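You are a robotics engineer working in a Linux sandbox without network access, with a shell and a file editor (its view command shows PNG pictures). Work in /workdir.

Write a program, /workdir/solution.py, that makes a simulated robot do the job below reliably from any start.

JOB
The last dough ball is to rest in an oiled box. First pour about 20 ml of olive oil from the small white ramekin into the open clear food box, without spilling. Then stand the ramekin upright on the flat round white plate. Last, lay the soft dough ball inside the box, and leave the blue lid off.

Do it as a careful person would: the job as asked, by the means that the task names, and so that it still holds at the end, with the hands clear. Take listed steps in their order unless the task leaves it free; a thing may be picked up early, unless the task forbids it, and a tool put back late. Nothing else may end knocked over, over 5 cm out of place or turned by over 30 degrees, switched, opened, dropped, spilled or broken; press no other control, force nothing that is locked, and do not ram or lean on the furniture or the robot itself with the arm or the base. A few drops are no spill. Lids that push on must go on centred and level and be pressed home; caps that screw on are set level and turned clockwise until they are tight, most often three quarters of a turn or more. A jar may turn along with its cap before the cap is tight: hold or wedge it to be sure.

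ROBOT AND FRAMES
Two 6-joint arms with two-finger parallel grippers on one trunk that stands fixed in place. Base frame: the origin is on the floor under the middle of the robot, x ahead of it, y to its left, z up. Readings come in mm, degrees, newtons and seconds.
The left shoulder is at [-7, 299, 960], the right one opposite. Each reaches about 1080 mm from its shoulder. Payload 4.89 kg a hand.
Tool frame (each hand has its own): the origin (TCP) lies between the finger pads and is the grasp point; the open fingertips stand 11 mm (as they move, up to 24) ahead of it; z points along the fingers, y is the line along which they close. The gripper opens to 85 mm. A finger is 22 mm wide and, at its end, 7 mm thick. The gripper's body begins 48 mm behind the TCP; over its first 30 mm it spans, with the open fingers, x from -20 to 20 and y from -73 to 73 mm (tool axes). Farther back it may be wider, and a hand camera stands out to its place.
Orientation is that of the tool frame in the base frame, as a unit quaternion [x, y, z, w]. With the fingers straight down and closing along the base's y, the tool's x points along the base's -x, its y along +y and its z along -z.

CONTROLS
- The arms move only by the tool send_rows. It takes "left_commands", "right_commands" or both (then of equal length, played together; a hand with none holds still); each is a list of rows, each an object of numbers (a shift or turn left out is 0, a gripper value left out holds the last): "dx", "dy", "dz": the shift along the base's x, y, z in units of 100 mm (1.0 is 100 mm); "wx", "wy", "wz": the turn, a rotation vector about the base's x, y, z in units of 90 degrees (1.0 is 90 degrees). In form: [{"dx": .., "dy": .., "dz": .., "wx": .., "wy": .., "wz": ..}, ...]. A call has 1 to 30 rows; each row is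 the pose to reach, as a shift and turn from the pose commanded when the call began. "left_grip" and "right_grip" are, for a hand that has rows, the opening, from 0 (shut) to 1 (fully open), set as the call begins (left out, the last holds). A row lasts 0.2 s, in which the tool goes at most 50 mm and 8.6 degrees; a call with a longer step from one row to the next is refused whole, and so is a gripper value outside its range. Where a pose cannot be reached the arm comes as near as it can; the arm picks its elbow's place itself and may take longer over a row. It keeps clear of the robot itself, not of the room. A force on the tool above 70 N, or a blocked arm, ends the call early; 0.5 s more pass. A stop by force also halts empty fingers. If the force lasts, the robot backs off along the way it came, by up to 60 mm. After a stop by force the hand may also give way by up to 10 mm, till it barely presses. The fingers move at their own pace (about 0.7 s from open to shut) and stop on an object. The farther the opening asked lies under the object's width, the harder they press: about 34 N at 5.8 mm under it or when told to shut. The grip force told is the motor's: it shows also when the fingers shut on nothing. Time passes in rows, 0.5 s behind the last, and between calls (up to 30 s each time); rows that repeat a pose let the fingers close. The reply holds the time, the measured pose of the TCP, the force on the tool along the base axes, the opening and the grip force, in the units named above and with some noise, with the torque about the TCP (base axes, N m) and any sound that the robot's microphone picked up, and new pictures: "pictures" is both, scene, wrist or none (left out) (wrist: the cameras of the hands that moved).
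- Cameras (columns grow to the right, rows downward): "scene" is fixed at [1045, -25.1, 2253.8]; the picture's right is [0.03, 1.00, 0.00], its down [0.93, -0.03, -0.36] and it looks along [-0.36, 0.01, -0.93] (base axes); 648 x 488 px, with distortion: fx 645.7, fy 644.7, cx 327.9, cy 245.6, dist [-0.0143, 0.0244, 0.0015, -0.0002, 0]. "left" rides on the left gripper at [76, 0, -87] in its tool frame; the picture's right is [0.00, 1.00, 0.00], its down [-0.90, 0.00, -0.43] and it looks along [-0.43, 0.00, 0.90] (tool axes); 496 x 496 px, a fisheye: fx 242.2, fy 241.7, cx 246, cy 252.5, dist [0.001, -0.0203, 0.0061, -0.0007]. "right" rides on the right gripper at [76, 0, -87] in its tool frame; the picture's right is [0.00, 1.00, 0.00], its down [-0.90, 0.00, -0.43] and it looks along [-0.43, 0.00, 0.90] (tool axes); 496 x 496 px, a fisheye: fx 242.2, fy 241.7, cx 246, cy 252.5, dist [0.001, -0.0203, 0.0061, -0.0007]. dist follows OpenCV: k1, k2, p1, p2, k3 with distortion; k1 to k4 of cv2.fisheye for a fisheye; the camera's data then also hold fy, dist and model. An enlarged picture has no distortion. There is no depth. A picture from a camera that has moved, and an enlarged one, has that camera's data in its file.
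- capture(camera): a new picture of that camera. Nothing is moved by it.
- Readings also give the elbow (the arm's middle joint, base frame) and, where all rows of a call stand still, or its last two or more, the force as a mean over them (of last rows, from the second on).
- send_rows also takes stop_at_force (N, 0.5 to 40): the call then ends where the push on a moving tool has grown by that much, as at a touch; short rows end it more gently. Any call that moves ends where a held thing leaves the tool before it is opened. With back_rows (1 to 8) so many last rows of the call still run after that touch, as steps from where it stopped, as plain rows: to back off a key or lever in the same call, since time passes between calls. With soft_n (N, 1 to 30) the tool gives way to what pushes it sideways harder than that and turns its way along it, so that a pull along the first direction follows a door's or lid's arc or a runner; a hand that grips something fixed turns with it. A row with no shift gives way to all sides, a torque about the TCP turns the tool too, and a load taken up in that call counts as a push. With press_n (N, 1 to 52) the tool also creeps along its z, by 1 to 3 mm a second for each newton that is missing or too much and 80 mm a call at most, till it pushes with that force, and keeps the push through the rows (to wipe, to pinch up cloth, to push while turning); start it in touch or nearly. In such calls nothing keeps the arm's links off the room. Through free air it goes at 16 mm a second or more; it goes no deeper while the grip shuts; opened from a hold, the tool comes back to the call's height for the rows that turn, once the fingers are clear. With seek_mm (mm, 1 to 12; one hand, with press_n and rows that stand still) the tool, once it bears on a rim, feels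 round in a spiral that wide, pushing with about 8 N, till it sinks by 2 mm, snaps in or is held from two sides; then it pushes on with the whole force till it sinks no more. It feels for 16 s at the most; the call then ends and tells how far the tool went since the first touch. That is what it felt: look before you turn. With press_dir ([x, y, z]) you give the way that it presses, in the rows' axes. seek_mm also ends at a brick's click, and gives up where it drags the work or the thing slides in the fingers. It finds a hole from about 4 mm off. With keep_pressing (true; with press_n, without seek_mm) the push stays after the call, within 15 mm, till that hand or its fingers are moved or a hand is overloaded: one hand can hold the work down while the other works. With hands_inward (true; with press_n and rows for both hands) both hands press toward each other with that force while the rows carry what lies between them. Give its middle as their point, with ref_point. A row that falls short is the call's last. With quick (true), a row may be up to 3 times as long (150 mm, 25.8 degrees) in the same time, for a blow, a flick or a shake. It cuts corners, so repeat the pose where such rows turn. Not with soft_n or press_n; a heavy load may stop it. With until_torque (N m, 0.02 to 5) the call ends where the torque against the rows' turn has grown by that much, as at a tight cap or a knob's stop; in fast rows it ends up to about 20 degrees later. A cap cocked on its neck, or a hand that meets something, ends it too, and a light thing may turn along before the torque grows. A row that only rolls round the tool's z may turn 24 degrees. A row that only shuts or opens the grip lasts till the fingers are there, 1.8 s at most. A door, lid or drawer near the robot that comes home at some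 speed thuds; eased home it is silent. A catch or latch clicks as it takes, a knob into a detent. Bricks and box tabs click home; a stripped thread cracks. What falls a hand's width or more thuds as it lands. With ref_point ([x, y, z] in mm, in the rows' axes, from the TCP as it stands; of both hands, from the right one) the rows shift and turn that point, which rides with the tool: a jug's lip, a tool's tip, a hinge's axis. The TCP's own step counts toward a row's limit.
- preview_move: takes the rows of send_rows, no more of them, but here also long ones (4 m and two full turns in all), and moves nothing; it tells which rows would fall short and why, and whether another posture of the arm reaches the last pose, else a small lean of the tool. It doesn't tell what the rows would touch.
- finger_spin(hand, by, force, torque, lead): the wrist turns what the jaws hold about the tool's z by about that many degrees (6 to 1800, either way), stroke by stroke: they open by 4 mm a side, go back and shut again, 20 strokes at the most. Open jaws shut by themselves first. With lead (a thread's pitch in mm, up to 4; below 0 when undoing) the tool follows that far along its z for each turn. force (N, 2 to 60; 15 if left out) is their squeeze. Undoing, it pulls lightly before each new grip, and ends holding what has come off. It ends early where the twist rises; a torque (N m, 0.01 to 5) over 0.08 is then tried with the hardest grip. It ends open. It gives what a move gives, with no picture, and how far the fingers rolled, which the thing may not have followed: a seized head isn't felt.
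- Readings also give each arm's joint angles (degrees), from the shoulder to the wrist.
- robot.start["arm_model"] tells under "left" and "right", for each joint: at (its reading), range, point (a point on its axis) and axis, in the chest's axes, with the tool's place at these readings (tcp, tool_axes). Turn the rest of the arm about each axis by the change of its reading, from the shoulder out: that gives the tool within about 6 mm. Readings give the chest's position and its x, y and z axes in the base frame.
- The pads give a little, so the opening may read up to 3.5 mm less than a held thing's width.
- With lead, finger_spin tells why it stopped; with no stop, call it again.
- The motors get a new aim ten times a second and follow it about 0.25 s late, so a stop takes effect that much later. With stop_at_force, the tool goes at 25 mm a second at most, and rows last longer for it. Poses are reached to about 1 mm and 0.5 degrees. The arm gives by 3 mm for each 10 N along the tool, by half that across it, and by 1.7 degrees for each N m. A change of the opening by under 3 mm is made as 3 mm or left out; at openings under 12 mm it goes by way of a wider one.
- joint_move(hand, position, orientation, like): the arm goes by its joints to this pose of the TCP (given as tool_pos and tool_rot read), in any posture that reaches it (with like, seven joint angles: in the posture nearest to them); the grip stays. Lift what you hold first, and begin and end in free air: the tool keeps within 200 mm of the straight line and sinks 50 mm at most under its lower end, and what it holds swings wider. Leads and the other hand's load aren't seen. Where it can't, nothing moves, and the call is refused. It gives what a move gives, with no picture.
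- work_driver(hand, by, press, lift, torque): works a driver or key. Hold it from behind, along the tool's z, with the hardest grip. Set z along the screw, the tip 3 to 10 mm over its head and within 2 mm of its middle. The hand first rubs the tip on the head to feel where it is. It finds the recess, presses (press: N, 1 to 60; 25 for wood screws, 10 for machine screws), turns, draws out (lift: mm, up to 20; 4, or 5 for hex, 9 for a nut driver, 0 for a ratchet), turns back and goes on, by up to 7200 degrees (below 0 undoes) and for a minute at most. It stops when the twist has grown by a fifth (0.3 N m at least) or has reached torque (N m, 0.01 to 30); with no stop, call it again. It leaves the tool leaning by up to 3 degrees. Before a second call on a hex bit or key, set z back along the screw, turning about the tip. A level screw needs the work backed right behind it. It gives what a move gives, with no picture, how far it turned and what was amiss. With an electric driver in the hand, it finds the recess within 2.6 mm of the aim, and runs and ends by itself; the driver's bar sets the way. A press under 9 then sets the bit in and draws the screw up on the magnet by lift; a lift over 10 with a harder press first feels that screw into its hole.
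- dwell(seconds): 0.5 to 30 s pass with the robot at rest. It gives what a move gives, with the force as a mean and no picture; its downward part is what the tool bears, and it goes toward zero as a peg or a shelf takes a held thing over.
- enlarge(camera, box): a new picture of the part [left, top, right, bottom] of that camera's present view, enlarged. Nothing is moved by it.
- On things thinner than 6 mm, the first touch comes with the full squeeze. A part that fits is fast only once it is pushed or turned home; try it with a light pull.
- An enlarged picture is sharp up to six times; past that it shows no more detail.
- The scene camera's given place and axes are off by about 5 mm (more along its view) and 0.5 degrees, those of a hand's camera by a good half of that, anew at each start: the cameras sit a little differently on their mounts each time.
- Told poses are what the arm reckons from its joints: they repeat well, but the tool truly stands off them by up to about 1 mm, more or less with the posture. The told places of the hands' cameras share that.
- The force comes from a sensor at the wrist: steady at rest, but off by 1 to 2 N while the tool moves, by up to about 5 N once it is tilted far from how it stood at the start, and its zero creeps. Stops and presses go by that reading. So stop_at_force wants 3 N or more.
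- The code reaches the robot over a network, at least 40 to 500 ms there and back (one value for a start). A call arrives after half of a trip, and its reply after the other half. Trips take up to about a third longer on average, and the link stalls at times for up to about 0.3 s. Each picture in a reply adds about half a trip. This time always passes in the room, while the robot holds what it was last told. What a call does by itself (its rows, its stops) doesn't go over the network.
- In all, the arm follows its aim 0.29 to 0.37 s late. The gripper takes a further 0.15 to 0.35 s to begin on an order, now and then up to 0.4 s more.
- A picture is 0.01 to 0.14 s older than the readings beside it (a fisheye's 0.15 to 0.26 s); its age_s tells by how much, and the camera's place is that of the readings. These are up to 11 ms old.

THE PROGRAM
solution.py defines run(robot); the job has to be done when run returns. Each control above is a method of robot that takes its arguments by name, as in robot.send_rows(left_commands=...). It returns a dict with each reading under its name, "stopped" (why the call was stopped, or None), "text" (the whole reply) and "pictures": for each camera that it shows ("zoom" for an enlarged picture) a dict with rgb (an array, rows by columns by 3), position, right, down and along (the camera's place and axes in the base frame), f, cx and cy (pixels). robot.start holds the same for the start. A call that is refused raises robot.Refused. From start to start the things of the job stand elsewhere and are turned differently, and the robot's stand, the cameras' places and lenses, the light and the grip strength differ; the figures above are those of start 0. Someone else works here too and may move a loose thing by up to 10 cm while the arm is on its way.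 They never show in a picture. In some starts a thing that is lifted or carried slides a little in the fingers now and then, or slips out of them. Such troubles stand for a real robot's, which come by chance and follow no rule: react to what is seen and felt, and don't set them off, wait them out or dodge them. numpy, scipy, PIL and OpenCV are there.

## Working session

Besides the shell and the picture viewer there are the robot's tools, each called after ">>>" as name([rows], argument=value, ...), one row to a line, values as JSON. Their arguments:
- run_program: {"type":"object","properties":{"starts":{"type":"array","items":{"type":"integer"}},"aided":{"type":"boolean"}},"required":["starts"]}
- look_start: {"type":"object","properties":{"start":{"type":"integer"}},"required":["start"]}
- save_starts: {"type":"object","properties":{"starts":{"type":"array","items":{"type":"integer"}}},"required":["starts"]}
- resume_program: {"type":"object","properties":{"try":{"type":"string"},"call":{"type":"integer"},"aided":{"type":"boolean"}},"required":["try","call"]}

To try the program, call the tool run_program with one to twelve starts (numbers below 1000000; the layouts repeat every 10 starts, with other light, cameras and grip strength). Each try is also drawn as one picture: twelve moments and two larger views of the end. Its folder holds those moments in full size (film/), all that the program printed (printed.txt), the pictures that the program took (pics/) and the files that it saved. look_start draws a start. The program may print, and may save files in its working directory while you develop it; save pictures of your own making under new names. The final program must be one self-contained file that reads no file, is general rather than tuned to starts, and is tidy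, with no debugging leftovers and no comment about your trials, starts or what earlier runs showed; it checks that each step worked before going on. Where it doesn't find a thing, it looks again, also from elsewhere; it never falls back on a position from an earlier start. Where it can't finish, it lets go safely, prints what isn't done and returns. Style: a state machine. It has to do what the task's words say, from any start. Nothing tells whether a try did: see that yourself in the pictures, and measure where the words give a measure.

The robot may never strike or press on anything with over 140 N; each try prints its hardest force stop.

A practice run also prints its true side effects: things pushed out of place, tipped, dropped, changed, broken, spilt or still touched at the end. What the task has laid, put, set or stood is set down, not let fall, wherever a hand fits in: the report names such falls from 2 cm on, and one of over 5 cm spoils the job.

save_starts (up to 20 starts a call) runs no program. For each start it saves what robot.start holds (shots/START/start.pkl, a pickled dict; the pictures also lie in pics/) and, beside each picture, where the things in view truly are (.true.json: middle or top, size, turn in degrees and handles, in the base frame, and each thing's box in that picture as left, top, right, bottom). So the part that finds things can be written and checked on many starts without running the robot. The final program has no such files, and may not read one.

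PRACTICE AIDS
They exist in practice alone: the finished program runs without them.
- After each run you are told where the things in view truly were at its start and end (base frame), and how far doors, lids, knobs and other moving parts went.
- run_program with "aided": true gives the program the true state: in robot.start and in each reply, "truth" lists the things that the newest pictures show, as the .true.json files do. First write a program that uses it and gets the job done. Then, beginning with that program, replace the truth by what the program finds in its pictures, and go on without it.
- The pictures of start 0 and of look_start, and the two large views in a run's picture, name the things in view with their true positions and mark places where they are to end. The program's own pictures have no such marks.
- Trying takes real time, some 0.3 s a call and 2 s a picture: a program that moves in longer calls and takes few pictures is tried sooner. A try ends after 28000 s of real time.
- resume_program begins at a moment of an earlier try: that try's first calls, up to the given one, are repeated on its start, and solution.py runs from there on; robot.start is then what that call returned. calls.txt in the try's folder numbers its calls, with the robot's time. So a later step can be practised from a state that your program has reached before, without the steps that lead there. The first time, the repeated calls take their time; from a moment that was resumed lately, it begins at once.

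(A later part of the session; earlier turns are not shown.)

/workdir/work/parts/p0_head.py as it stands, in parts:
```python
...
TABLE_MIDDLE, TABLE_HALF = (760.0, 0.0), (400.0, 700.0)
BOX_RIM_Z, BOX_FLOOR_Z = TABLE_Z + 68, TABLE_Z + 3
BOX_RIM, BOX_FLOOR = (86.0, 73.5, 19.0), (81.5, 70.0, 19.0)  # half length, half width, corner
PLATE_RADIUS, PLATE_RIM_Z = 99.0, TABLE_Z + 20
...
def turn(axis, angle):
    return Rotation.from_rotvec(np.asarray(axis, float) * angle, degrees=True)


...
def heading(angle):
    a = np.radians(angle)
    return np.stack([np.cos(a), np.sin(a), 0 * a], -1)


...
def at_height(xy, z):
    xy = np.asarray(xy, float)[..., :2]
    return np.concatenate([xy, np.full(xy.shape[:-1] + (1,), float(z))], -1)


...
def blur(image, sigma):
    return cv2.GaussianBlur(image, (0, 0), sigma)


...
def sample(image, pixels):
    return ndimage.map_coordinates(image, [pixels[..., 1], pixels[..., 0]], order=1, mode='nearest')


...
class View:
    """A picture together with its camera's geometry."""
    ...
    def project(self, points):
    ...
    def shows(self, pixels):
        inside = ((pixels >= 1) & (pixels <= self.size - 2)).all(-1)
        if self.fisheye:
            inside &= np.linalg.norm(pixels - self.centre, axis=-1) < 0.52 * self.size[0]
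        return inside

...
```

```bash
cd /workdir; cat > work/parts/p1_find.py <<'EOF'


# ---------------------------------------------------------------- finding things on the table

class Map:
    """A view redrawn on a level plane round `middle`; rows run along x and columns along y."""

    def __init__(self, view, z, middle, half, cell):
        self.cell = cell
        half = np.broadcast_to(half, 2)
        axes = [m + np.arange(-h, h + cell / 2, cell) for m, h in zip(middle, half)]
        self.xy = np.stack(np.meshgrid(*axes, indexing='ij'), -1)
        pixels = view.project(at_height(self.xy, z)).astype(np.float32)
        step = np.median(np.linalg.norm(np.diff(pixels, axis=0), axis=-1))
        self.log = cv2.remap(blur(view.log, max(0.4 * step, 0.5)), pixels, None, cv2.INTER_LINEAR,
                             borderMode=cv2.BORDER_REPLICATE)
        self.seen = view.shows(pixels).astype(np.float32)
        self.red = self.log[..., 0]
        self.yellow = self.log[..., :2].mean(-1) - self.log[..., 2]

    def slope(self, image, sigma, knee):
        """Squashed gradient, as two fields."""
        gx, gy = np.gradient(blur(image, sigma / self.cell), self.cell)
        scale = self.seen / np.sqrt(gx * gx + gy * gy + knee * knee)
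        return [gx * scale, gy * scale]

    def ridge(self, image, sigma, knee):
        """Squashed curvature, as three fields; bright lines count as positive."""
        gx, gy = np.gradient(blur(image, sigma / self.cell), self.cell)
        (xx, xy), yy = np.gradient(gx, self.cell), np.gradient(gy, self.cell, axis=1)
        scale = -self.seen / np.sqrt(xx * xx + 2 * xy * xy + yy * yy + knee * knee)
        return [xx * scale, xy * scale, yy * scale]

    def at(self, image, xy):
        return sample(image, (xy - self.xy[0, 0])[..., ::-1] / self.cell)

    def disc(self, image, xy, inner, outer):
        reach = np.linalg.norm(self.xy - xy, axis=-1)
        return image[(reach >= inner) & (reach <= outer)]


def rounded_outline(shape, yaw, count=120):
    """Points and outward normals of a rounded rectangle (or a circle) about the origin."""
    length, width, corner = shape
    normals = heading(np.arange(4)[:, None] * 90 + np.linspace(0, 90, 16))[..., :2]
    hubs = np.array([[1, 1], [-1, 1], [-1, -1], [1, -1]]) * [length - corner, width - corner]
    table = np.concatenate([hubs[:, None] + corner * normals, normals], -1).reshape(-1, 4)
    table = np.concatenate([table, table[:1]])
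    way = np.r_[0, np.cumsum(np.linalg.norm(np.diff(table[:, :2], axis=0), axis=1) + 1e-6)]
    even = np.linspace(0, way[-1], count, endpoint=False)
    table = np.stack([np.interp(even, way, column) for column in table.T], -1)
    spin = turn(UP, yaw).as_matrix()[:2, :2]
    return table[:, :2] @ spin.T, table[:, 2:] @ spin.T


def step_terms(shape, yaw, weight=1.0):
    """Places and weights on the two slope fields for an outline that is brighter inside."""
    points, normals = rounded_outline(shape, yaw)
    return [(points, -weight * n / len(points)) for n in normals.T]


def line_terms(shape, yaw, weight=1.0):
    """Places and weights on the three ridge fields for an outline drawn as a bright line."""
    points, normals = rounded_outline(shape, yaw)
    nx, ny = normals.T
    return [(points, weight * w / len(points)) for w in (nx * nx, 2 * nx * ny, ny * ny)]


def match(plane, fields, terms_at, yaws, near, reach, count=4):
    """The best places of a template within `reach` of `near`, best first."""
    shape = [fft.next_fast_len(n + int(120 / plane.cell), real=True) for n in fields[0].shape]
    spectra = [fft.rfft2(field.astype(np.float32), shape) for field in fields]
    scores = []
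    for yaw in yaws:
        total = 0
        for spectrum, (points, weights) in zip(spectra, terms_at(yaw)):
            kernel = np.zeros(shape, np.float32)
            np.add.at(kernel, tuple(np.round(-points / plane.cell).astype(int).T), weights)
            total = total + spectrum * fft.rfft2(kernel)
        scores.append(fft.irfft2(total, shape)[:fields[0].shape[0], :fields[0].shape[1]])
    best, which = np.max(scores, 0), np.argmax(scores, 0)
    best[np.linalg.norm(plane.xy - near, axis=-1) > reach] = -1

    def misfit(p):
        return -sum(plane.at(field, p[:2] + points) @ weights
                    for field, (points, weights) in zip(fields, terms_at(p[2])))

    found = []
    for _ in range(count):
        cell = np.unravel_index(best.argmax(), best.shape)
        start = np.r_[plane.xy[cell], yaws[which[cell]]]
        fit = minimize(misfit, start, method='Nelder-Mead', options={
            'initial_simplex': start + np.vstack([np.zeros(3), 1.5 * np.eye(3)]),
            'xatol': 0.1, 'fatol': 1e-3, 'maxfev': 120})
        found.append(Sighting(fit.x[:2], float(fit.x[2]), float(-fit.fun)))
        best[np.linalg.norm(plane.xy - start[:2], axis=-1) < 40] = -1
    return sorted(found, key=lambda sighting: -sighting.score)


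def search_map(view, z, near, reach, size, cell):
    """A map that covers a thing of radius `size` anywhere within reach of `near`."""
    return Map(view, z, near, np.minimum(reach + size + 10, TABLE_HALF), cell)


def find_box(view, near, reach):
    """The clear box: a bright rim line, a brighter floor outline below it, and nothing blue."""
    rim, floor = (search_map(view, z, near, reach, 115, 2.0) for z in (BOX_RIM_Z, BOX_FLOOR_Z))
    fields = rim.ridge(rim.red, 2.0, 0.0006) + floor.slope(floor.red, 2.0, 0.0012)
    for found in match(rim, fields, lambda yaw: line_terms(BOX_RIM, yaw, 0.7) + step_terms(BOX_FLOOR, yaw, 0.3),
                       np.arange(0, 180, 3.0), near, reach):
        if np.median(floor.disc(floor.yellow, found.xy, 0, 60)) > -0.35:
            yield found


def find_plate(view, near, reach):
    """The plate: a disc of its size that is brighter than what lies round it."""
    plane = search_map(view, PLATE_RIM_Z, near, reach, PLATE_RADIUS, 2.0)
    fields = plane.slope(plane.red, 2.5, 0.002)
    yield from match(plane, fields, lambda yaw: step_terms([PLATE_RADIUS] * 3, 0), [0.0], near, reach)


def find_dough(view, near, reach):
    """The dough: a roundish patch of its size that is yellower than what lies round it."""
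    plane = search_map(view, DOUGH_EDGE_Z, near, reach, DOUGH_RADIUS + 20, 2.0)
    fields = plane.slope(plane.yellow + 0.3 * plane.red, 6.0, 0.003)
    yield from match(plane, fields, lambda yaw: step_terms([DOUGH_RADIUS] * 3, 0), [0.0], near, reach)


def find_cup(view, near, reach, foot_z=TABLE_Z):
    """The upright ramekin: a bright ring with olive-coloured oil in it."""
    plane = search_map(view, foot_z + CUP_HEIGHT - 1, near, reach, CUP_RADIUS + 20, 1.0 if reach < 200 else 2.0)
    fields = plane.ridge(plane.red, 2.0, 0.002)
    for found in match(plane, fields, lambda yaw: line_terms([CUP_WALL_RADIUS + 0.5] * 3, 0), [0.0], near, reach, 8):
        inside = np.percentile(plane.disc(plane.yellow, found.xy, 0, 36), 80)
        if inside - np.median(plane.disc(plane.yellow, found.xy, 40, 44)) > 0.1:
            yield found
EOF
cat > work/tfind.py <<'EOF'
import sys, pickle, re, time, json, glob
for f in ('p0_head','p1_find'): exec(open(f'work/parts/{f}.py').read())
np.set_printoptions(suppress=True, precision=1, linewidth=200)
F={'box':(find_box,'food box'),'plate':(find_plate,'side plate'),'dough':(find_dough,'dough ball'),'cup':(find_cup,'oil ramekin')}
def th(T,n):
    r=[t for t in (T['things'] if isinstance(T,dict) else T) if t['name']==n]; return r[0] if r else None
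def test(v,k,t,near,reach):
    t0=time.time(); c=list(F[k][0](v,np.array(near,float),reach)); dt=time.time()-t0
    good=[x for x in c if gap(x.xy,t['centre'])<25]; bad=[x for x in c if gap(x.xy,t['centre'])>=25]
    g=good[0] if good else None
    return (g.score if g else 0, bad[0].score if bad else 0, gap(g.xy,t['centre']) if g else 99, abs((g.yaw-t['yaw']+90)%180-90) if g and k=='box' else 0, dt)
def summ(tag,R,ids):
    R=np.array(R); print(tag,'n',len(R),'score min/p10/med %.2f %.2f %.2f'%(R[:,0].min(),np.percentile(R[:,0],10),np.median(R[:,0])),'false max %.2f'%R[:,1].max(),'err med/max %.1f %.1f'%(np.median(R[:,2]),R[:,2].max()),'yaw %.1f'%R[:,3].max(),'t %.1f'%R[:,4].mean(),'wrong',[(i,round(r[0],2),round(r[1],2)) for i,r in zip(ids,R.tolist()) if r[1]>=r[0]-.05 or r[3]>10])
if __name__=='__main__':
  if sys.argv[1]=='scene':
    for k in sys.argv[3:]:
        R=[];ids=[]
        for s in range(int(sys.argv[2])):
            v=View(pickle.load(open(f'shots/{s}/start.pkl','rb'))['pictures']['scene']); t=th(json.load(open(f'shots/{s}/pics/000_scene.true.json')),F[k][1])
            if t: R.append(test(v,k,t,TABLE_MIDDLE,800)); ids.append(s)
        summ(k,R,ids)
  else:
    for k,ns in (('box','s_box r_box r_box_f r_obs r_obs_f l_obs'),('plate','l_plate l_plate_f'),('dough','r_dough r_dough_f'),('cup','r_obs_f r_box_f l_plate_f')):
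        if k not in sys.argv[2:]: continue
        for n in ns.split():
            R=[];ids=[]
            for s in [0]+list(range(21,30)):
                v=View(pickle.load(open(f'runs/008_start{s}/{n}.pkl','rb'))); t=th(pickle.load(open(f'runs/008_start{s}/truth.pkl','rb')),F[k][1])
                R.append(test(v,k,t,np.array(t['centre'][:2])+[20,-15],130)); ids.append(s)
            summ(k+' '+n,R,ids)
EOF
(python3 work/tfind.py scene 60 plate dough cup; python3 work/tfind.py close box plate dough cup) & python3 work/tfind.py scene 40 box; wait
```

```text
box n 40 score min/p10/med 0.00 0.00 0.57 false max 0.67 err med/max 10.0 99.0 yaw 89.6 t 0.6 wrong [(0, 0.0, 0.54), (2, 0.52, 0.56), (3, 0.0, 0.53), (4, 0.57, 0.54), (7, 0.0, 0.62), (8, 0.0, 0.55), (9, 0.5, 0.56), (10, 0.57, 0.6), (11, 0.5, 0.58), (12, 0.57, 0.57), (13, 0.0, 0.55), (14, 0.54, 0.53), (16, 0.0, 0.53), (17, 0.0, 0.52), (18, 0.0, 0.57), (21, 0.61, 0.63), (22, 0.6, 0.56), (23, 0.0, 0.52), (25, 0.63, 0.59), (31, 0.54, 0.56), (32, 0.54, 0.56), (33, 0.0, 0.49), (35, 0.58, 0.56), (36, 0.53, 0.57), (37, 0.57, 0.55), (38, 0.0, 0.67), (39, 0.53, 0.5)]
plate n 60 score min/p10/med 0.80 0.99 0.99 false max 0.73 err med/max 7.7 18.8 yaw 0.0 t 0.1 wrong []
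dough n 60 score min/p10/med 0.92 0.93 0.95 false max 0.74 err med/max 8.1 18.5 yaw 0.0 t 0.1 wrong []
cup n 60 score min/p10/med 0.84 0.94 0.96 false max 0.63 err med/max 7.4 15.2 yaw 0.0 t 0.3 wrong []
box s_box n 10 score min/p10/med 0.44 0.50 0.62 false max 0.49 err med/max 8.5 15.8 yaw 2.0 t 0.2 wrong [(0, 0.44, 0.39)]
box r_box n 10 score min/p10/med 0.53 0.75 0.89 false max 0.50 err med/max 2.2 3.5 yaw 0.6 t 0.2 wrong []
box r_box_f n 10 score min/p10/med 0.49 0.75 0.87 false max 0.49 err med/max 2.6 3.7 yaw 0.6 t 0.2 wrong []
box r_obs n 10 score min/p10/med 0.56 0.60 0.64 false max 0.50 err med/max 4.2 6.3 yaw 0.8 t 0.2 wrong []
box r_obs_f n 10 score min/p10/med 0.36 0.44 0.58 false max 0.49 err med/max 5.3 7.6 yaw 0.9 t 0.2 wrong [(26, 0.36, 0.36), (29, 0.45, 0.42)]
box l_obs n 10 score min/p10/med 0.57 0.63 0.78 false max 0.48 err med/max 4.3 9.0 yaw 0.7 t 0.2 wrong []
plate l_plate n 10 score min/p10/med 0.35 0.89 0.99 false max 0.40 err med/max 2.4 6.0 yaw 0.0 t 0.0 wrong []
plate l_plate_f n 10 score min/p10/med 0.32 0.91 0.99 false max 0.43 err med/max 2.1 6.3 yaw 0.0 t 0.0 wrong []
dough r_dough n 10 score min/p10/med 0.90 0.92 0.94 false max 0.42 err med/max 4.1 4.5 yaw 0.0 t 0.0 wrong []
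dough r_dough_f n 10 score min/p10/med 0.87 0.90 0.92 false max 0.49 err med/max 4.4 5.0 yaw 0.0 t 0.0 wrong []
cup r_obs_f n 10 score min/p10/med 0.00 0.00 0.00 false max 0.26 err med/max 99.0 99.0 yaw 0.0 t 0.2 wrong [(0, 0.0, 0.0), (21, 0.0, 0.0), (22, 0.0, 0.0), (23, 0.0, 0.0), (24, 0.0, 0.0), (25, 0.0, 0.0), (26, 0.0, 0.0), (27, 0.0, 0.0), (28, 0.0, 0.26), (29, 0.0, 0.0)]
cup r_box_f n 10 score min/p10/med 0.80 0.88 0.94 false max 0.51 err med/max 2.2 4.9 yaw 0.0 t 0.2 wrong []
cup l_plate_f n 10 score min/p10/med 0.94 0.95 0.97 false max 0.50 err med/max 4.1 7.2 yaw 0.0 t 0.2 wrong []
```

```bash
cd /workdir; cat > work/vbox.py <<'EOF'
import sys; sys.argv=['x']; exec(open('work/tfind.py').read().split("if __name__")[0])
from PIL import Image
rows=[]
for n in ('s_box','s_full','r_obs'):
  row=[]
  for s in (0,21,22,23,25,28):
    v=View(pickle.load(open(f'runs/008_start{s}/{n}.pkl','rb'))); t=th(pickle.load(open(f'runs/008_start{s}/truth.pkl','rb')),'food box')
    m=Map(v,968,t['centre'][:2],130,.8); im=np.clip((m.red-np.median(m.red))*900+128,0,255)
    im=np.dstack([im]*3).astype(np.uint8)
    c=list(find_box(v,np.array(t['centre'][:2]),30))[0]
    for p in rounded_outline(BOX_RIM,c.yaw,40)[0]+c.xy:
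        q=((p-m.xy[0,0])/.8).round().astype(int); cv2.circle(im,(int(q[1]),int(q[0])),1,(255,0,0),-1)
    row.append(im)
  rows.append(np.hstack(row))
Image.fromarray(np.vstack(rows)).save('work/a.png')
EOF
python3 work/vbox.py
```

```text
(no output)
```

View /workdir/work/a.png

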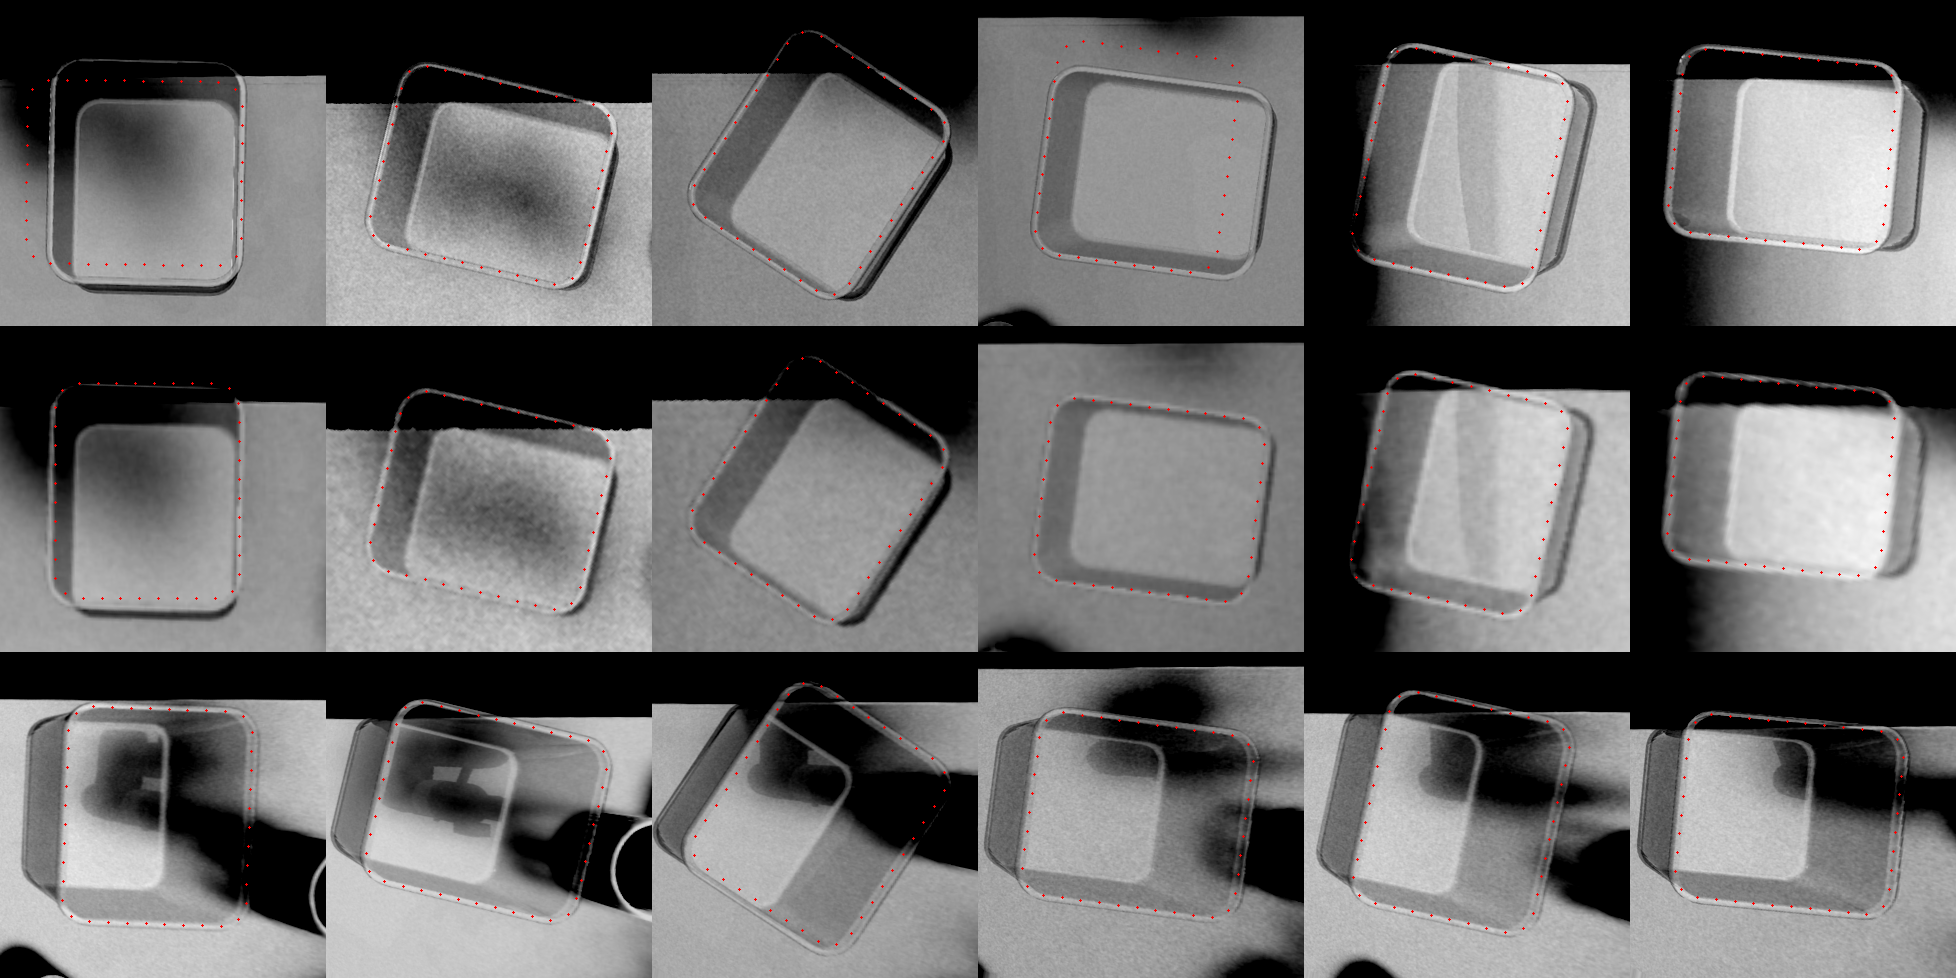

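```bash
cd /workdir; cat > work/obox.py <<'EOF'
import sys; sys.argv=['x']; exec(open('work/tfind.py').read().split("if __name__")[0])
for n in ('s_box','s_full','r_box','r_obs','l_obs'):
  out=[];fl=[]
  for s in [0]+list(range(21,30)):
    v=View(pickle.load(open(f'runs/008_start{s}/{n}.pkl','rb'))); t=th(pickle.load(open(f'runs/008_start{s}/truth.pkl','rb')),'food box')
    m=Map(v,968,t['centre'][:2],150,1.); F_=m.ridge(m.red,2.5,.0004)
    c=match(m,F_,lambda y:line_terms((88,75.5,21),y),[t['yaw']],np.array(t['centre'][:2]),25,1)[0]
    f=lambda p:-sum(m.at(fi,p[:2]+pt)@w for fi,(pt,w) in zip(F_,line_terms(p[3:],p[2])))
    x0=np.r_[c.xy,c.yaw,88,75.5,21]
    r=minimize(f,x0,method='Nelder-Mead',options=dict(initial_simplex=x0+np.vstack([np.zeros(6),np.eye(6)]))); out.append(np.r_[r.x[3:],-r.fun*100,c.score*100])
    m=Map(v,903,t['centre'][:2],150,1.); F_=m.slope(m.red,2.5,.0012)
    f=lambda p:-sum(m.at(fi,r.x[:2]+pt)@w for fi,(pt,w) in zip(F_,step_terms(p,r.x[2])))
    r2=minimize(f,[82,70,19],method='Nelder-Mead'); fl.append(np.r_[r2.x,-r2.fun*100])
  print(n,np.median(out,0),np.std(out,0),np.min(out,0)[3:],'floor',np.median(fl,0),np.std(fl,0))
EOF
python3 work/obox.py
```

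```text
s_box [87.1 75.2 22.  96.9 95.5] [ 0.5  0.5  1.1 11.5 11.3] [58.8 58.8] floor [82.3 66.7 19.5 59.4] [ 7.2  4.8  2.4 16.5]
s_full [87.2 75.1 22.  94.6 93.2] [0.9 1.1 2.4 5.2 9. ] [79.4 67.9] floor [79.  66.8 20.3 65.8] [ 5.7  6.2  3.5 19.1]
r_box [87.1 74.6 23.  98.3 91.5] [ 1.   0.8  1.3  6.8 13.9] [77.4 53.7] floor [81.  68.2 21.3 98.3] [0.7 0.8 1.  3.3]
r_obs [86.7 74.  23.  91.8 75.8] [1.2 1.2 1.5 5.7 7. ] [74.7 64.9] floor [88.  74.5 18.1 53.6] [ 4.3  4.2  3.6 13.5]
l_obs [86.3 73.8 22.8 99.4 98.2] [0.7 0.6 1.3 0.2 9.2] [98.9 70.5] floor [85.2 72.7 18.7 41.6] [3.5 3.2 1.8 8.1]
```

```bash
cd /workdir; sed -i 's/(86.0, 73.5, 19.0), (81.5, 70.0, 19.0)/(87.0, 74.7, 22.5), (81.0, 68.2, 21.0)/' work/parts/p0_head.py
cat > work/tbox2.py <<'EOF'
import sys; A=sys.argv[1:]; exec(open('work/tfind.py').read().split("if __name__")[0])
def ridge(self, image, sigma, knee):
    gx, gy = np.gradient(blur(image, sigma / self.cell), self.cell)
    (xx, xy), yy = np.gradient(gx, self.cell), np.gradient(gy, self.cell, axis=1)
    scale = -self.seen / np.sqrt(xx * xx + 2 * xy * xy + yy * yy + knee * knee + (gx*gx+gy*gy)*(K/sigma)**2)
    return [xx * scale, xy * scale, yy * scale]
Map.ridge=ridge
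def fb(view, near, reach):
    rim, floor = (search_map(view, z, near, reach, 115, 2.0) for z in (BOX_RIM_Z, BOX_FLOOR_Z))
    fields = rim.ridge(rim.red, SG, KN) + floor.slope(floor.red, 2.5, 0.0012)
    for found in match(rim, fields, lambda yaw: line_terms(BOX_RIM, yaw, 1-W) + step_terms(BOX_FLOOR, yaw, W), np.arange(0, 180, 3.0), near, reach,6):
        y=floor.disc(floor.yellow, found.xy, 0, 60); r=floor.disc(floor.red, found.xy, 0, 60)
        if np.median(y) > -0.35 and np.percentile(r,20)>np.percentile(floor.red,90)-.5: yield found
F['box']=(fb,'food box')
for a in A:
    K,SG,KN,W=map(float,a.split(',')); print('==',a)
    R=[];ids=[]
    for s in range(30):
        v=View(pickle.load(open(f'shots/{s}/start.pkl','rb'))['pictures']['scene']); t=th(json.load(open(f'shots/{s}/pics/000_scene.true.json')),'food box')
        R.append(test(v,'box',t,TABLE_MIDDLE,800)); ids.append(s)
    summ('scene',R,ids)
    for n in 's_box r_box r_obs l_obs'.split():
        R=[];ids=[]
        for s in [0]+list(range(21,30)):
            v=View(pickle.load(open(f'runs/008_start{s}/{n}.pkl','rb'))); t=th(pickle.load(open(f'runs/008_start{s}/truth.pkl','rb')),'food box')
            R.append(test(v,'box',t,np.array(t['centre'][:2])+[20,-15],130)); ids.append(s)
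        summ(n,R,ids)
EOF
python3 work/tbox2.py 0,2.5,.0004,.15 1.5,2.5,.0004,.15 1,2.5,.0002,0 > /tmp/o1 & python3 work/tbox2.py 1,2.5,.0004,.15 1,3,.0002,.15 1,2.2,.0004,.25 > /tmp/o2; wait; cat /tmp/o1 /tmp/o2 | cut -c1-230
```

```text
== 0,2.5,.0004,.15
scene n 30 score min/p10/med 0.63 0.71 0.78 false max 0.68 err med/max 7.4 16.3 yaw 1.8 t 0.9 wrong [(14, 0.63, 0.64)]
s_box n 10 score min/p10/med 0.70 0.70 0.84 false max 0.52 err med/max 8.0 15.8 yaw 0.9 t 0.3 wrong []
r_box n 10 score min/p10/med 0.83 0.86 0.95 false max 0.60 err med/max 2.5 3.5 yaw 0.7 t 0.3 wrong []
r_obs n 10 score min/p10/med 0.62 0.67 0.72 false max 0.56 err med/max 3.6 5.2 yaw 2.1 t 0.3 wrong []
l_obs n 10 score min/p10/med 0.76 0.79 0.83 false max 0.52 err med/max 3.7 7.9 yaw 0.9 t 0.3 wrong []
== 1.5,2.5,.0004,.15
scene n 30 score min/p10/med 0.39 0.46 0.52 false max 0.56 err med/max 7.0 15.7 yaw 1.4 t 0.9 wrong [(2, 0.54, 0.56), (3, 0.44, 0.44), (7, 0.46, 0.51), (10, 0.47, 0.5), (13, 0.39, 0.37), (14, 0.4, 0.41)]
s_box n 10 score min/p10/med 0.50 0.51 0.56 false max 0.42 err med/max 8.3 15.2 yaw 1.9 t 0.3 wrong []
r_box n 10 score min/p10/med 0.55 0.56 0.73 false max 0.40 err med/max 2.1 4.5 yaw 1.2 t 0.3 wrong []
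r_obs n 10 score min/p10/med 0.36 0.38 0.43 false max 0.40 err med/max 3.3 6.3 yaw 1.1 t 0.2 wrong []
l_obs n 10 score min/p10/med 0.44 0.46 0.54 false max 0.36 err med/max 4.1 8.7 yaw 0.8 t 0.3 wrong []
== 1,2.5,.0002,0
scene n 30 score min/p10/med 0.00 0.00 0.63 false max 0.66 err med/max 8.7 99.0 yaw 1.0 t 0.8 wrong [(2, 0.69, 0.66), (7, 0.0, 0.59), (8, 0.57, 0.57), (10, 0.48, 0.5), (11, 0.0, 0.0), (13, 0.47, 0.47), (14, 0.0, 0.58), (20, 0.0, 0
s_box n 10 score min/p10/med 0.00 0.56 0.69 false max 0.52 err med/max 8.3 99.0 yaw 1.7 t 0.3 wrong [(24, 0.0, 0.52)]
r_box n 10 score min/p10/med 0.59 0.63 0.79 false max 0.53 err med/max 2.2 3.7 yaw 0.7 t 0.3 wrong []
r_obs n 10 score min/p10/med 0.53 0.54 0.56 false max 0.47 err med/max 3.6 6.0 yaw 1.2 t 0.3 wrong []
l_obs n 10 score min/p10/med 0.57 0.65 0.77 false max 0.46 err med/max 4.9 10.0 yaw 0.6 t 0.3 wrong []
== 1,2.5,.0004,.15
scene n 30 score min/p10/med 0.46 0.53 0.59 false max 0.60 err med/max 7.1 15.7 yaw 1.0 t 0.9 wrong [(2, 0.62, 0.6), (3, 0.51, 0.48), (7, 0.53, 0.56), (14, 0.46, 0.49)]
s_box n 10 score min/p10/med 0.54 0.57 0.64 false max 0.45 err med/max 8.3 15.2 yaw 2.0 t 0.3 wrong []
r_box n 10 score min/p10/med 0.63 0.64 0.80 false max 0.46 err med/max 2.2 3.7 yaw 0.7 t 0.3 wrong []
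r_obs n 10 score min/p10/med 0.45 0.46 0.49 false max 0.40 err med/max 3.5 5.9 yaw 1.2 t 0.3 wrong []
l_obs n 10 score min/p10/med 0.52 0.55 0.63 false max 0.40 err med/max 4.1 9.0 yaw 0.8 t 0.3 wrong []
== 1,3,.0002,.15
scene n 30 score min/p10/med 0.46 0.52 0.59 false max 0.63 err med/max 7.8 17.5 yaw 89.5 t 0.9 wrong [(2, 0.63, 0.63), (3, 0.49, 0.5), (7, 0.53, 0.57), (13, 0.48, 0.44), (14, 0.46, 0.5), (22, 0.59, 0.49), (24, 0.53, 0.49)]
s_box n 10 score min/p10/med 0.53 0.56 0.63 false max 0.45 err med/max 8.3 15.8 yaw 1.8 t 0.3 wrong []
r_box n 10 score min/p10/med 0.63 0.65 0.79 false max 0.46 err med/max 2.0 3.8 yaw 1.0 t 0.3 wrong []
r_obs n 10 score min/p10/med 0.43 0.43 0.49 false max 0.45 err med/max 3.5 5.8 yaw 1.4 t 0.2 wrong []
l_obs n 10 score min/p10/med 0.51 0.54 0.62 false max 0.41 err med/max 4.2 8.8 yaw 0.8 t 0.3 wrong []
== 1,2.2,.0004,.25
scene n 30 score min/p10/med 0.46 0.50 0.57 false max 0.56 err med/max 7.0 15.8 yaw 1.1 t 0.8 wrong [(2, 0.6, 0.56), (3, 0.5, 0.48), (7, 0.54, 0.54)]
s_box n 10 score min/p10/med 0.51 0.57 0.61 false max 0.42 err med/max 8.3 15.1 yaw 1.9 t 0.3 wrong []
r_box n 10 score min/p10/med 0.67 0.68 0.83 false max 0.43 err med/max 2.2 3.8 yaw 0.7 t 0.3 wrong []
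r_obs n 10 score min/p10/med 0.39 0.42 0.47 false max 0.44 err med/max 3.2 5.8 yaw 1.3 t 0.3 wrong []
l_obs n 10 score min/p10/med 0.50 0.50 0.52 false max 0.38 err med/max 3.8 8.5 yaw 0.8 t 0.3 wrong []
```

```bash
cd /workdir; cat > work/tbox3.py <<'EOF'
import sys; exec(open('work/tfind.py').read().split("if __name__")[0])
from PIL import Image
ims=[]
for s in range(60):
    v=View(pickle.load(open(f'shots/{s}/start.pkl','rb'))['pictures']['scene']); t=th(json.load(open(f'shots/{s}/pics/000_scene.true.json')),'food box')
    cs=list(find_box(v,np.array(TABLE_MIDDLE),800))
    for c in cs:
        ok=gap(c.xy,t['centre'])<25
        if (not ok and c.score>.57) or (ok and c.score<.68):
            m=Map(v,968,c.xy,130,1.4); im=np.exp(m.log).clip(0,255).astype(np.uint8).copy()
            for p in rounded_outline(BOX_RIM,c.yaw,30)[0]+c.xy:
                q=((p-m.xy[0,0])/1.4).round().astype(int); cv2.circle(im,(int(q[1]),int(q[0])),1,(255,0,0),-1)
            cv2.putText(im,'%d %.2f %s'%(s,c.score,ok),(2,14),0,.5,(255,0,255),1); ims.append(im)
    if not any(gap(c.xy,t['centre'])<25 for c in cs): print('missed',s)
print(len(ims)); ims=ims[:30]; ims+= [0*ims[0]]*(-len(ims)%10)
Image.fromarray(np.vstack([np.hstack(ims[i:i+10]) for i in range(0,len(ims),10)])).save('work/a.png')
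EOF
python3 - <<'EOF'
s=open('/workdir/work/parts/p1_find.py').read()
a=s.index("    fields = rim.ridge(rim.red"); b=s.index("def find_plate")
s=s[:a]+'''    fields = rim.ridge(rim.red, 2.5, 0.0004) + floor.slope(floor.red, 2.5, 0.0012)

    def terms_at(yaw):
        return line_terms(BOX_RIM, yaw, 0.85) + step_terms(BOX_FLOOR, yaw, 0.15)

    for found in match(rim, fields, terms_at, np.arange(0, 180, 3.0), near, reach, 6):
        if np.median(floor.disc(floor.yellow, found.xy, 0, 60)) > -0.35:
            yield found


'''+s[b:]
open('/workdir/work/parts/p1_find.py','w').write(s)
EOF
python3 work/tbox3.py
```

```text
105
```

View /workdir/work/a.png

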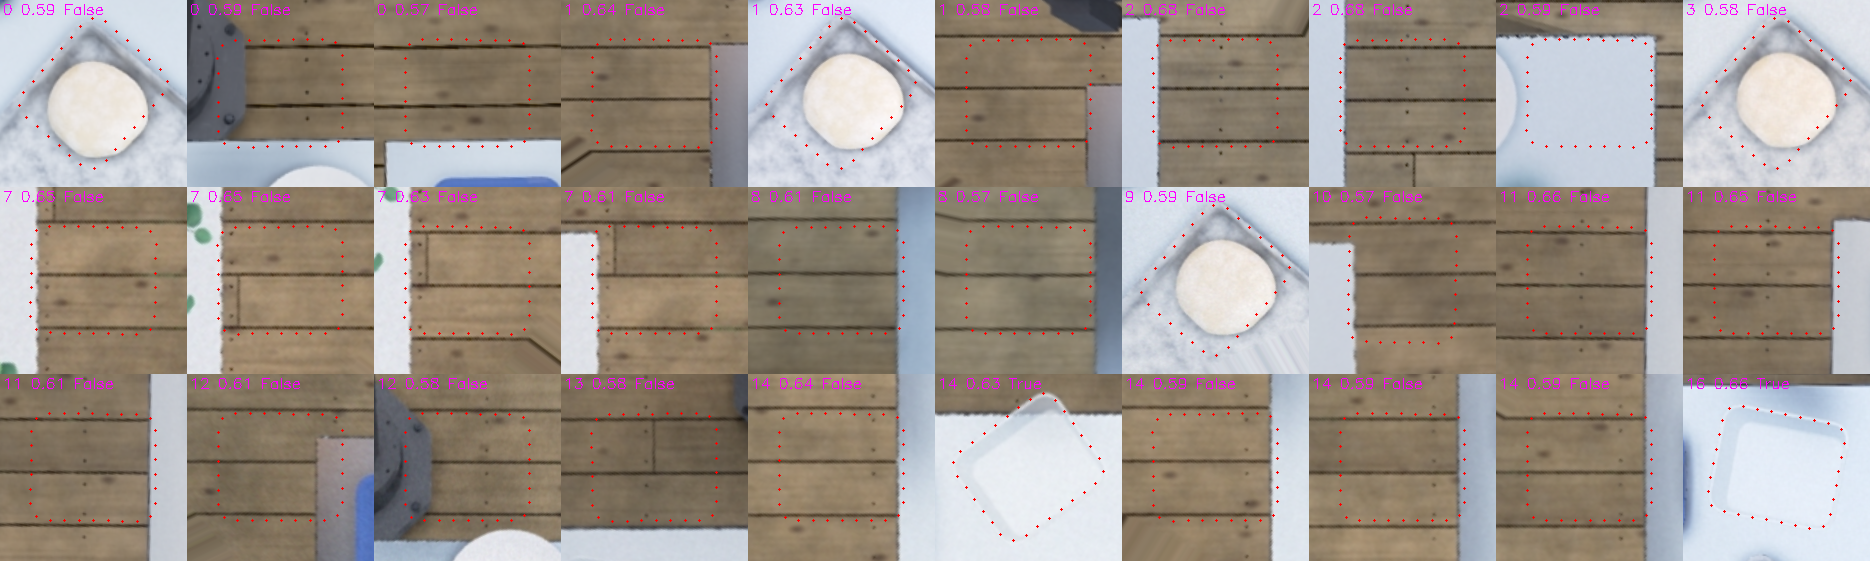

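```bash
cd /workdir; python3 - <<'EOF'
import pickle, numpy as np
from scipy.spatial.transform import Rotation as R
L=[];Rr=[]
for s in range(60):
    d=pickle.load(open(f'shots/{s}/start.pkl','rb'))
    f=lambda h: np.r_[d[h+'_tool_pos'], (R.from_quat(d[h+'_tool_rot'])*R.from_quat([0,1,0,0]).inv()).as_rotvec(degrees=True), d[h+'_joint angles'], d[h+'_gripper_width']]
    L.append(f('left')); Rr.append(f('right'))
np.set_printoptions(suppress=True,precision=0,linewidth=200)
for A in (L,Rr): print(np.min(A,0)); print(np.max(A,0))
EOF
sed -n '/^def run/,$p' runs/008_start22/solution.py; cat runs/008_start22/printed.txt | cut -c1-300 | head -20; cat runs/012_start7/log.txt | cut -c1-220
```

```text
[ 336.   35. 1179.   -0.   -0.   -0.    0.  -17.    0.   68.   63.   90.    0.   85.]
[ 529.  284. 1308.    0.    0.    0.   34.    3.    0.   89.   85.   90.   34.   85.]
[ 330. -350. 1199.   -0.   -0.   -0.   -8.  -18.    0.   69.   63.   90.   -8.   85.]
[ 529.  -98. 1307.    0.    0.    0.   28.   -0.    0.   88.   82.   90.   28.   85.]
def run(robot):
    b = Bot(robot)
    T = robot.start['truth']
    pickle.dump(T, open('truth.pkl', 'wb'))
    ram, bx, pl, do = (np.array(thing(T, n)['centre']) for n in ('oil ramekin', 'food box', 'side plate', 'dough ball'))
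    sc = robot.start['pictures']['scene']
    pickle.dump(sc, open('s_full.pkl', 'wb'))
    zoom_on(b, 'scene', bx, 200, 's_box', sc)
    def aim(h, X, dist, yaw, off, lean):
        R = Rz(yaw) * Ry(-lean) * DOWN
        d = Rz(yaw).apply([np.sin(np.radians(off)), 0, -np.cos(np.radians(off))])
        b.move(h, X - d * dist - R.apply(CAMP), R, hold=1)
        e = np.linalg.norm(b.pose(h)[0] - (X - d * dist - R.apply(CAMP)))
        if e > 4: print('short', h, e)
    def shot(h, X, r, n):
        p = b.cap(h, n + '_f'); zoom_on(b, h, X, r, n, p)
    aim('left', pl, 300, 0, 10, 0); shot('left', pl, 150, 'l_plate')
    aim('right', bx, 320, 0, 10, 0); shot('right', bx, 150, 'r_box')
    aim('right', do, 260, 0, 15, 0); shot('right', do, 120, 'r_dough')
    aim('right', bx, 470, 80, 42, 22); shot('right', bx, 170, 'r_obs')
    aim('left', bx, 470, -80, 42, 22); shot('left', bx, 170, 'l_obs')
    if startno(robot) == 0:
        for box in ([300, 200, 400, 300], [250, 150, 420, 320], [100, 50, 200, 120], [196, 202, 296, 302]):
            z = robot.enlarge(camera='left', box=box)['pictures']['zoom']; print(box, z['f'], z['cx'], z['cy'])
short right 87.29513833846664
free 8.3 [834.4, -279.4, 961.4] [0.07, 0.04, -0.46] 85.1 0.1
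down 11.1 [836.1, -278.7, 933.3] [-0.6, -0.35, 11.95] 86.1 0.4
shut 16.1 [836.1, -278.4, 945.4] [-0.11, 0.17, 12.84] 18.5 15.5
lift 19.3 [835.4, -278.9, 968.7] [-0.25, -0.17, -2.94] 15.8 9.8
up 22.4 [795.5, -279.1, 1043.4] [0.08, -0.31, -2.86] 15.5 8.9
{'name': 'dough ball', 'centre': [795.0, -279.0, 1007.0], 'corners': [[861.0, -310.0, 990.0], [855.0, -243.0, 994.0], [733.0, -243.0, 1001.0], [738.0, -327.0, 999.0]], 'top_z': 1058.0}
dwell 33.3 [795.5, -279.1, 1043.3] [0.18, -0.23, -2.83] 14.9 7.9
{'name': 'dough ball', 'centre': [795.0, -279.0, 1004.0], 'corners': [[853.0, -317.0, 982.0], [854.0, -242.0, 990.0], [734.0, -243.0, 999.0], [739.0, -326.0, 996.0]], 'top_z': 1061.0}
over 42.9 [547.2, -253.8, 1043.7] [-0.13, -0.09, -2.68] 14.9 7.7
{'name': 'dough ball', 'centre': [546.0, -254.0, 1004.0], 'corners': [[614.0, -236.0, 989.0], [499.0, -202.0, 998.0], [479.0, -283.0, 995.0], [600.0, -302.0, 984.0]], 'top_z': 1062.0}
960 48.1 [547.5, -253.8, 984.1] [-0.02, 0.22, -2.66] 14.9 7.9
945 50.1 [547.7, -253.6, 969.2] [-0.31, 0.19, -1.02] 14.9 7.7
938 51.8 [547.4, -253.5, 963.5] [-0.27, 0.61, 2.28] 15.2 8.1
open 54.8 [547.3, -253.6, 962.1] [-0.01, 0.35, 0.44] 40.3 0.1
away 59.0 [547.2, -254.0, 1082.0] [0.04, 0.06, -0.7] 40.3 0.0
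{'name': 'dough ball', 'centre': [547.0, -252.0, 925.0], 'corners': [[611.0, -225.0, 912.0], [499.0, -200.0, 912.0], [478.0, -281.0, 918.0], [595.0, -308.0, 914.0]], 'top_z': 975.0}
{'name': 'dough ball', 'centre': [547.0, -252.0, 925.0], 'corners': [[611.0, -225.0, 912.0], [499.0, -200.0, 912.0], [478.0, -281.0, 918.0], [595.0, -308.0, 914.0]], 'top_z': 975.0}
```

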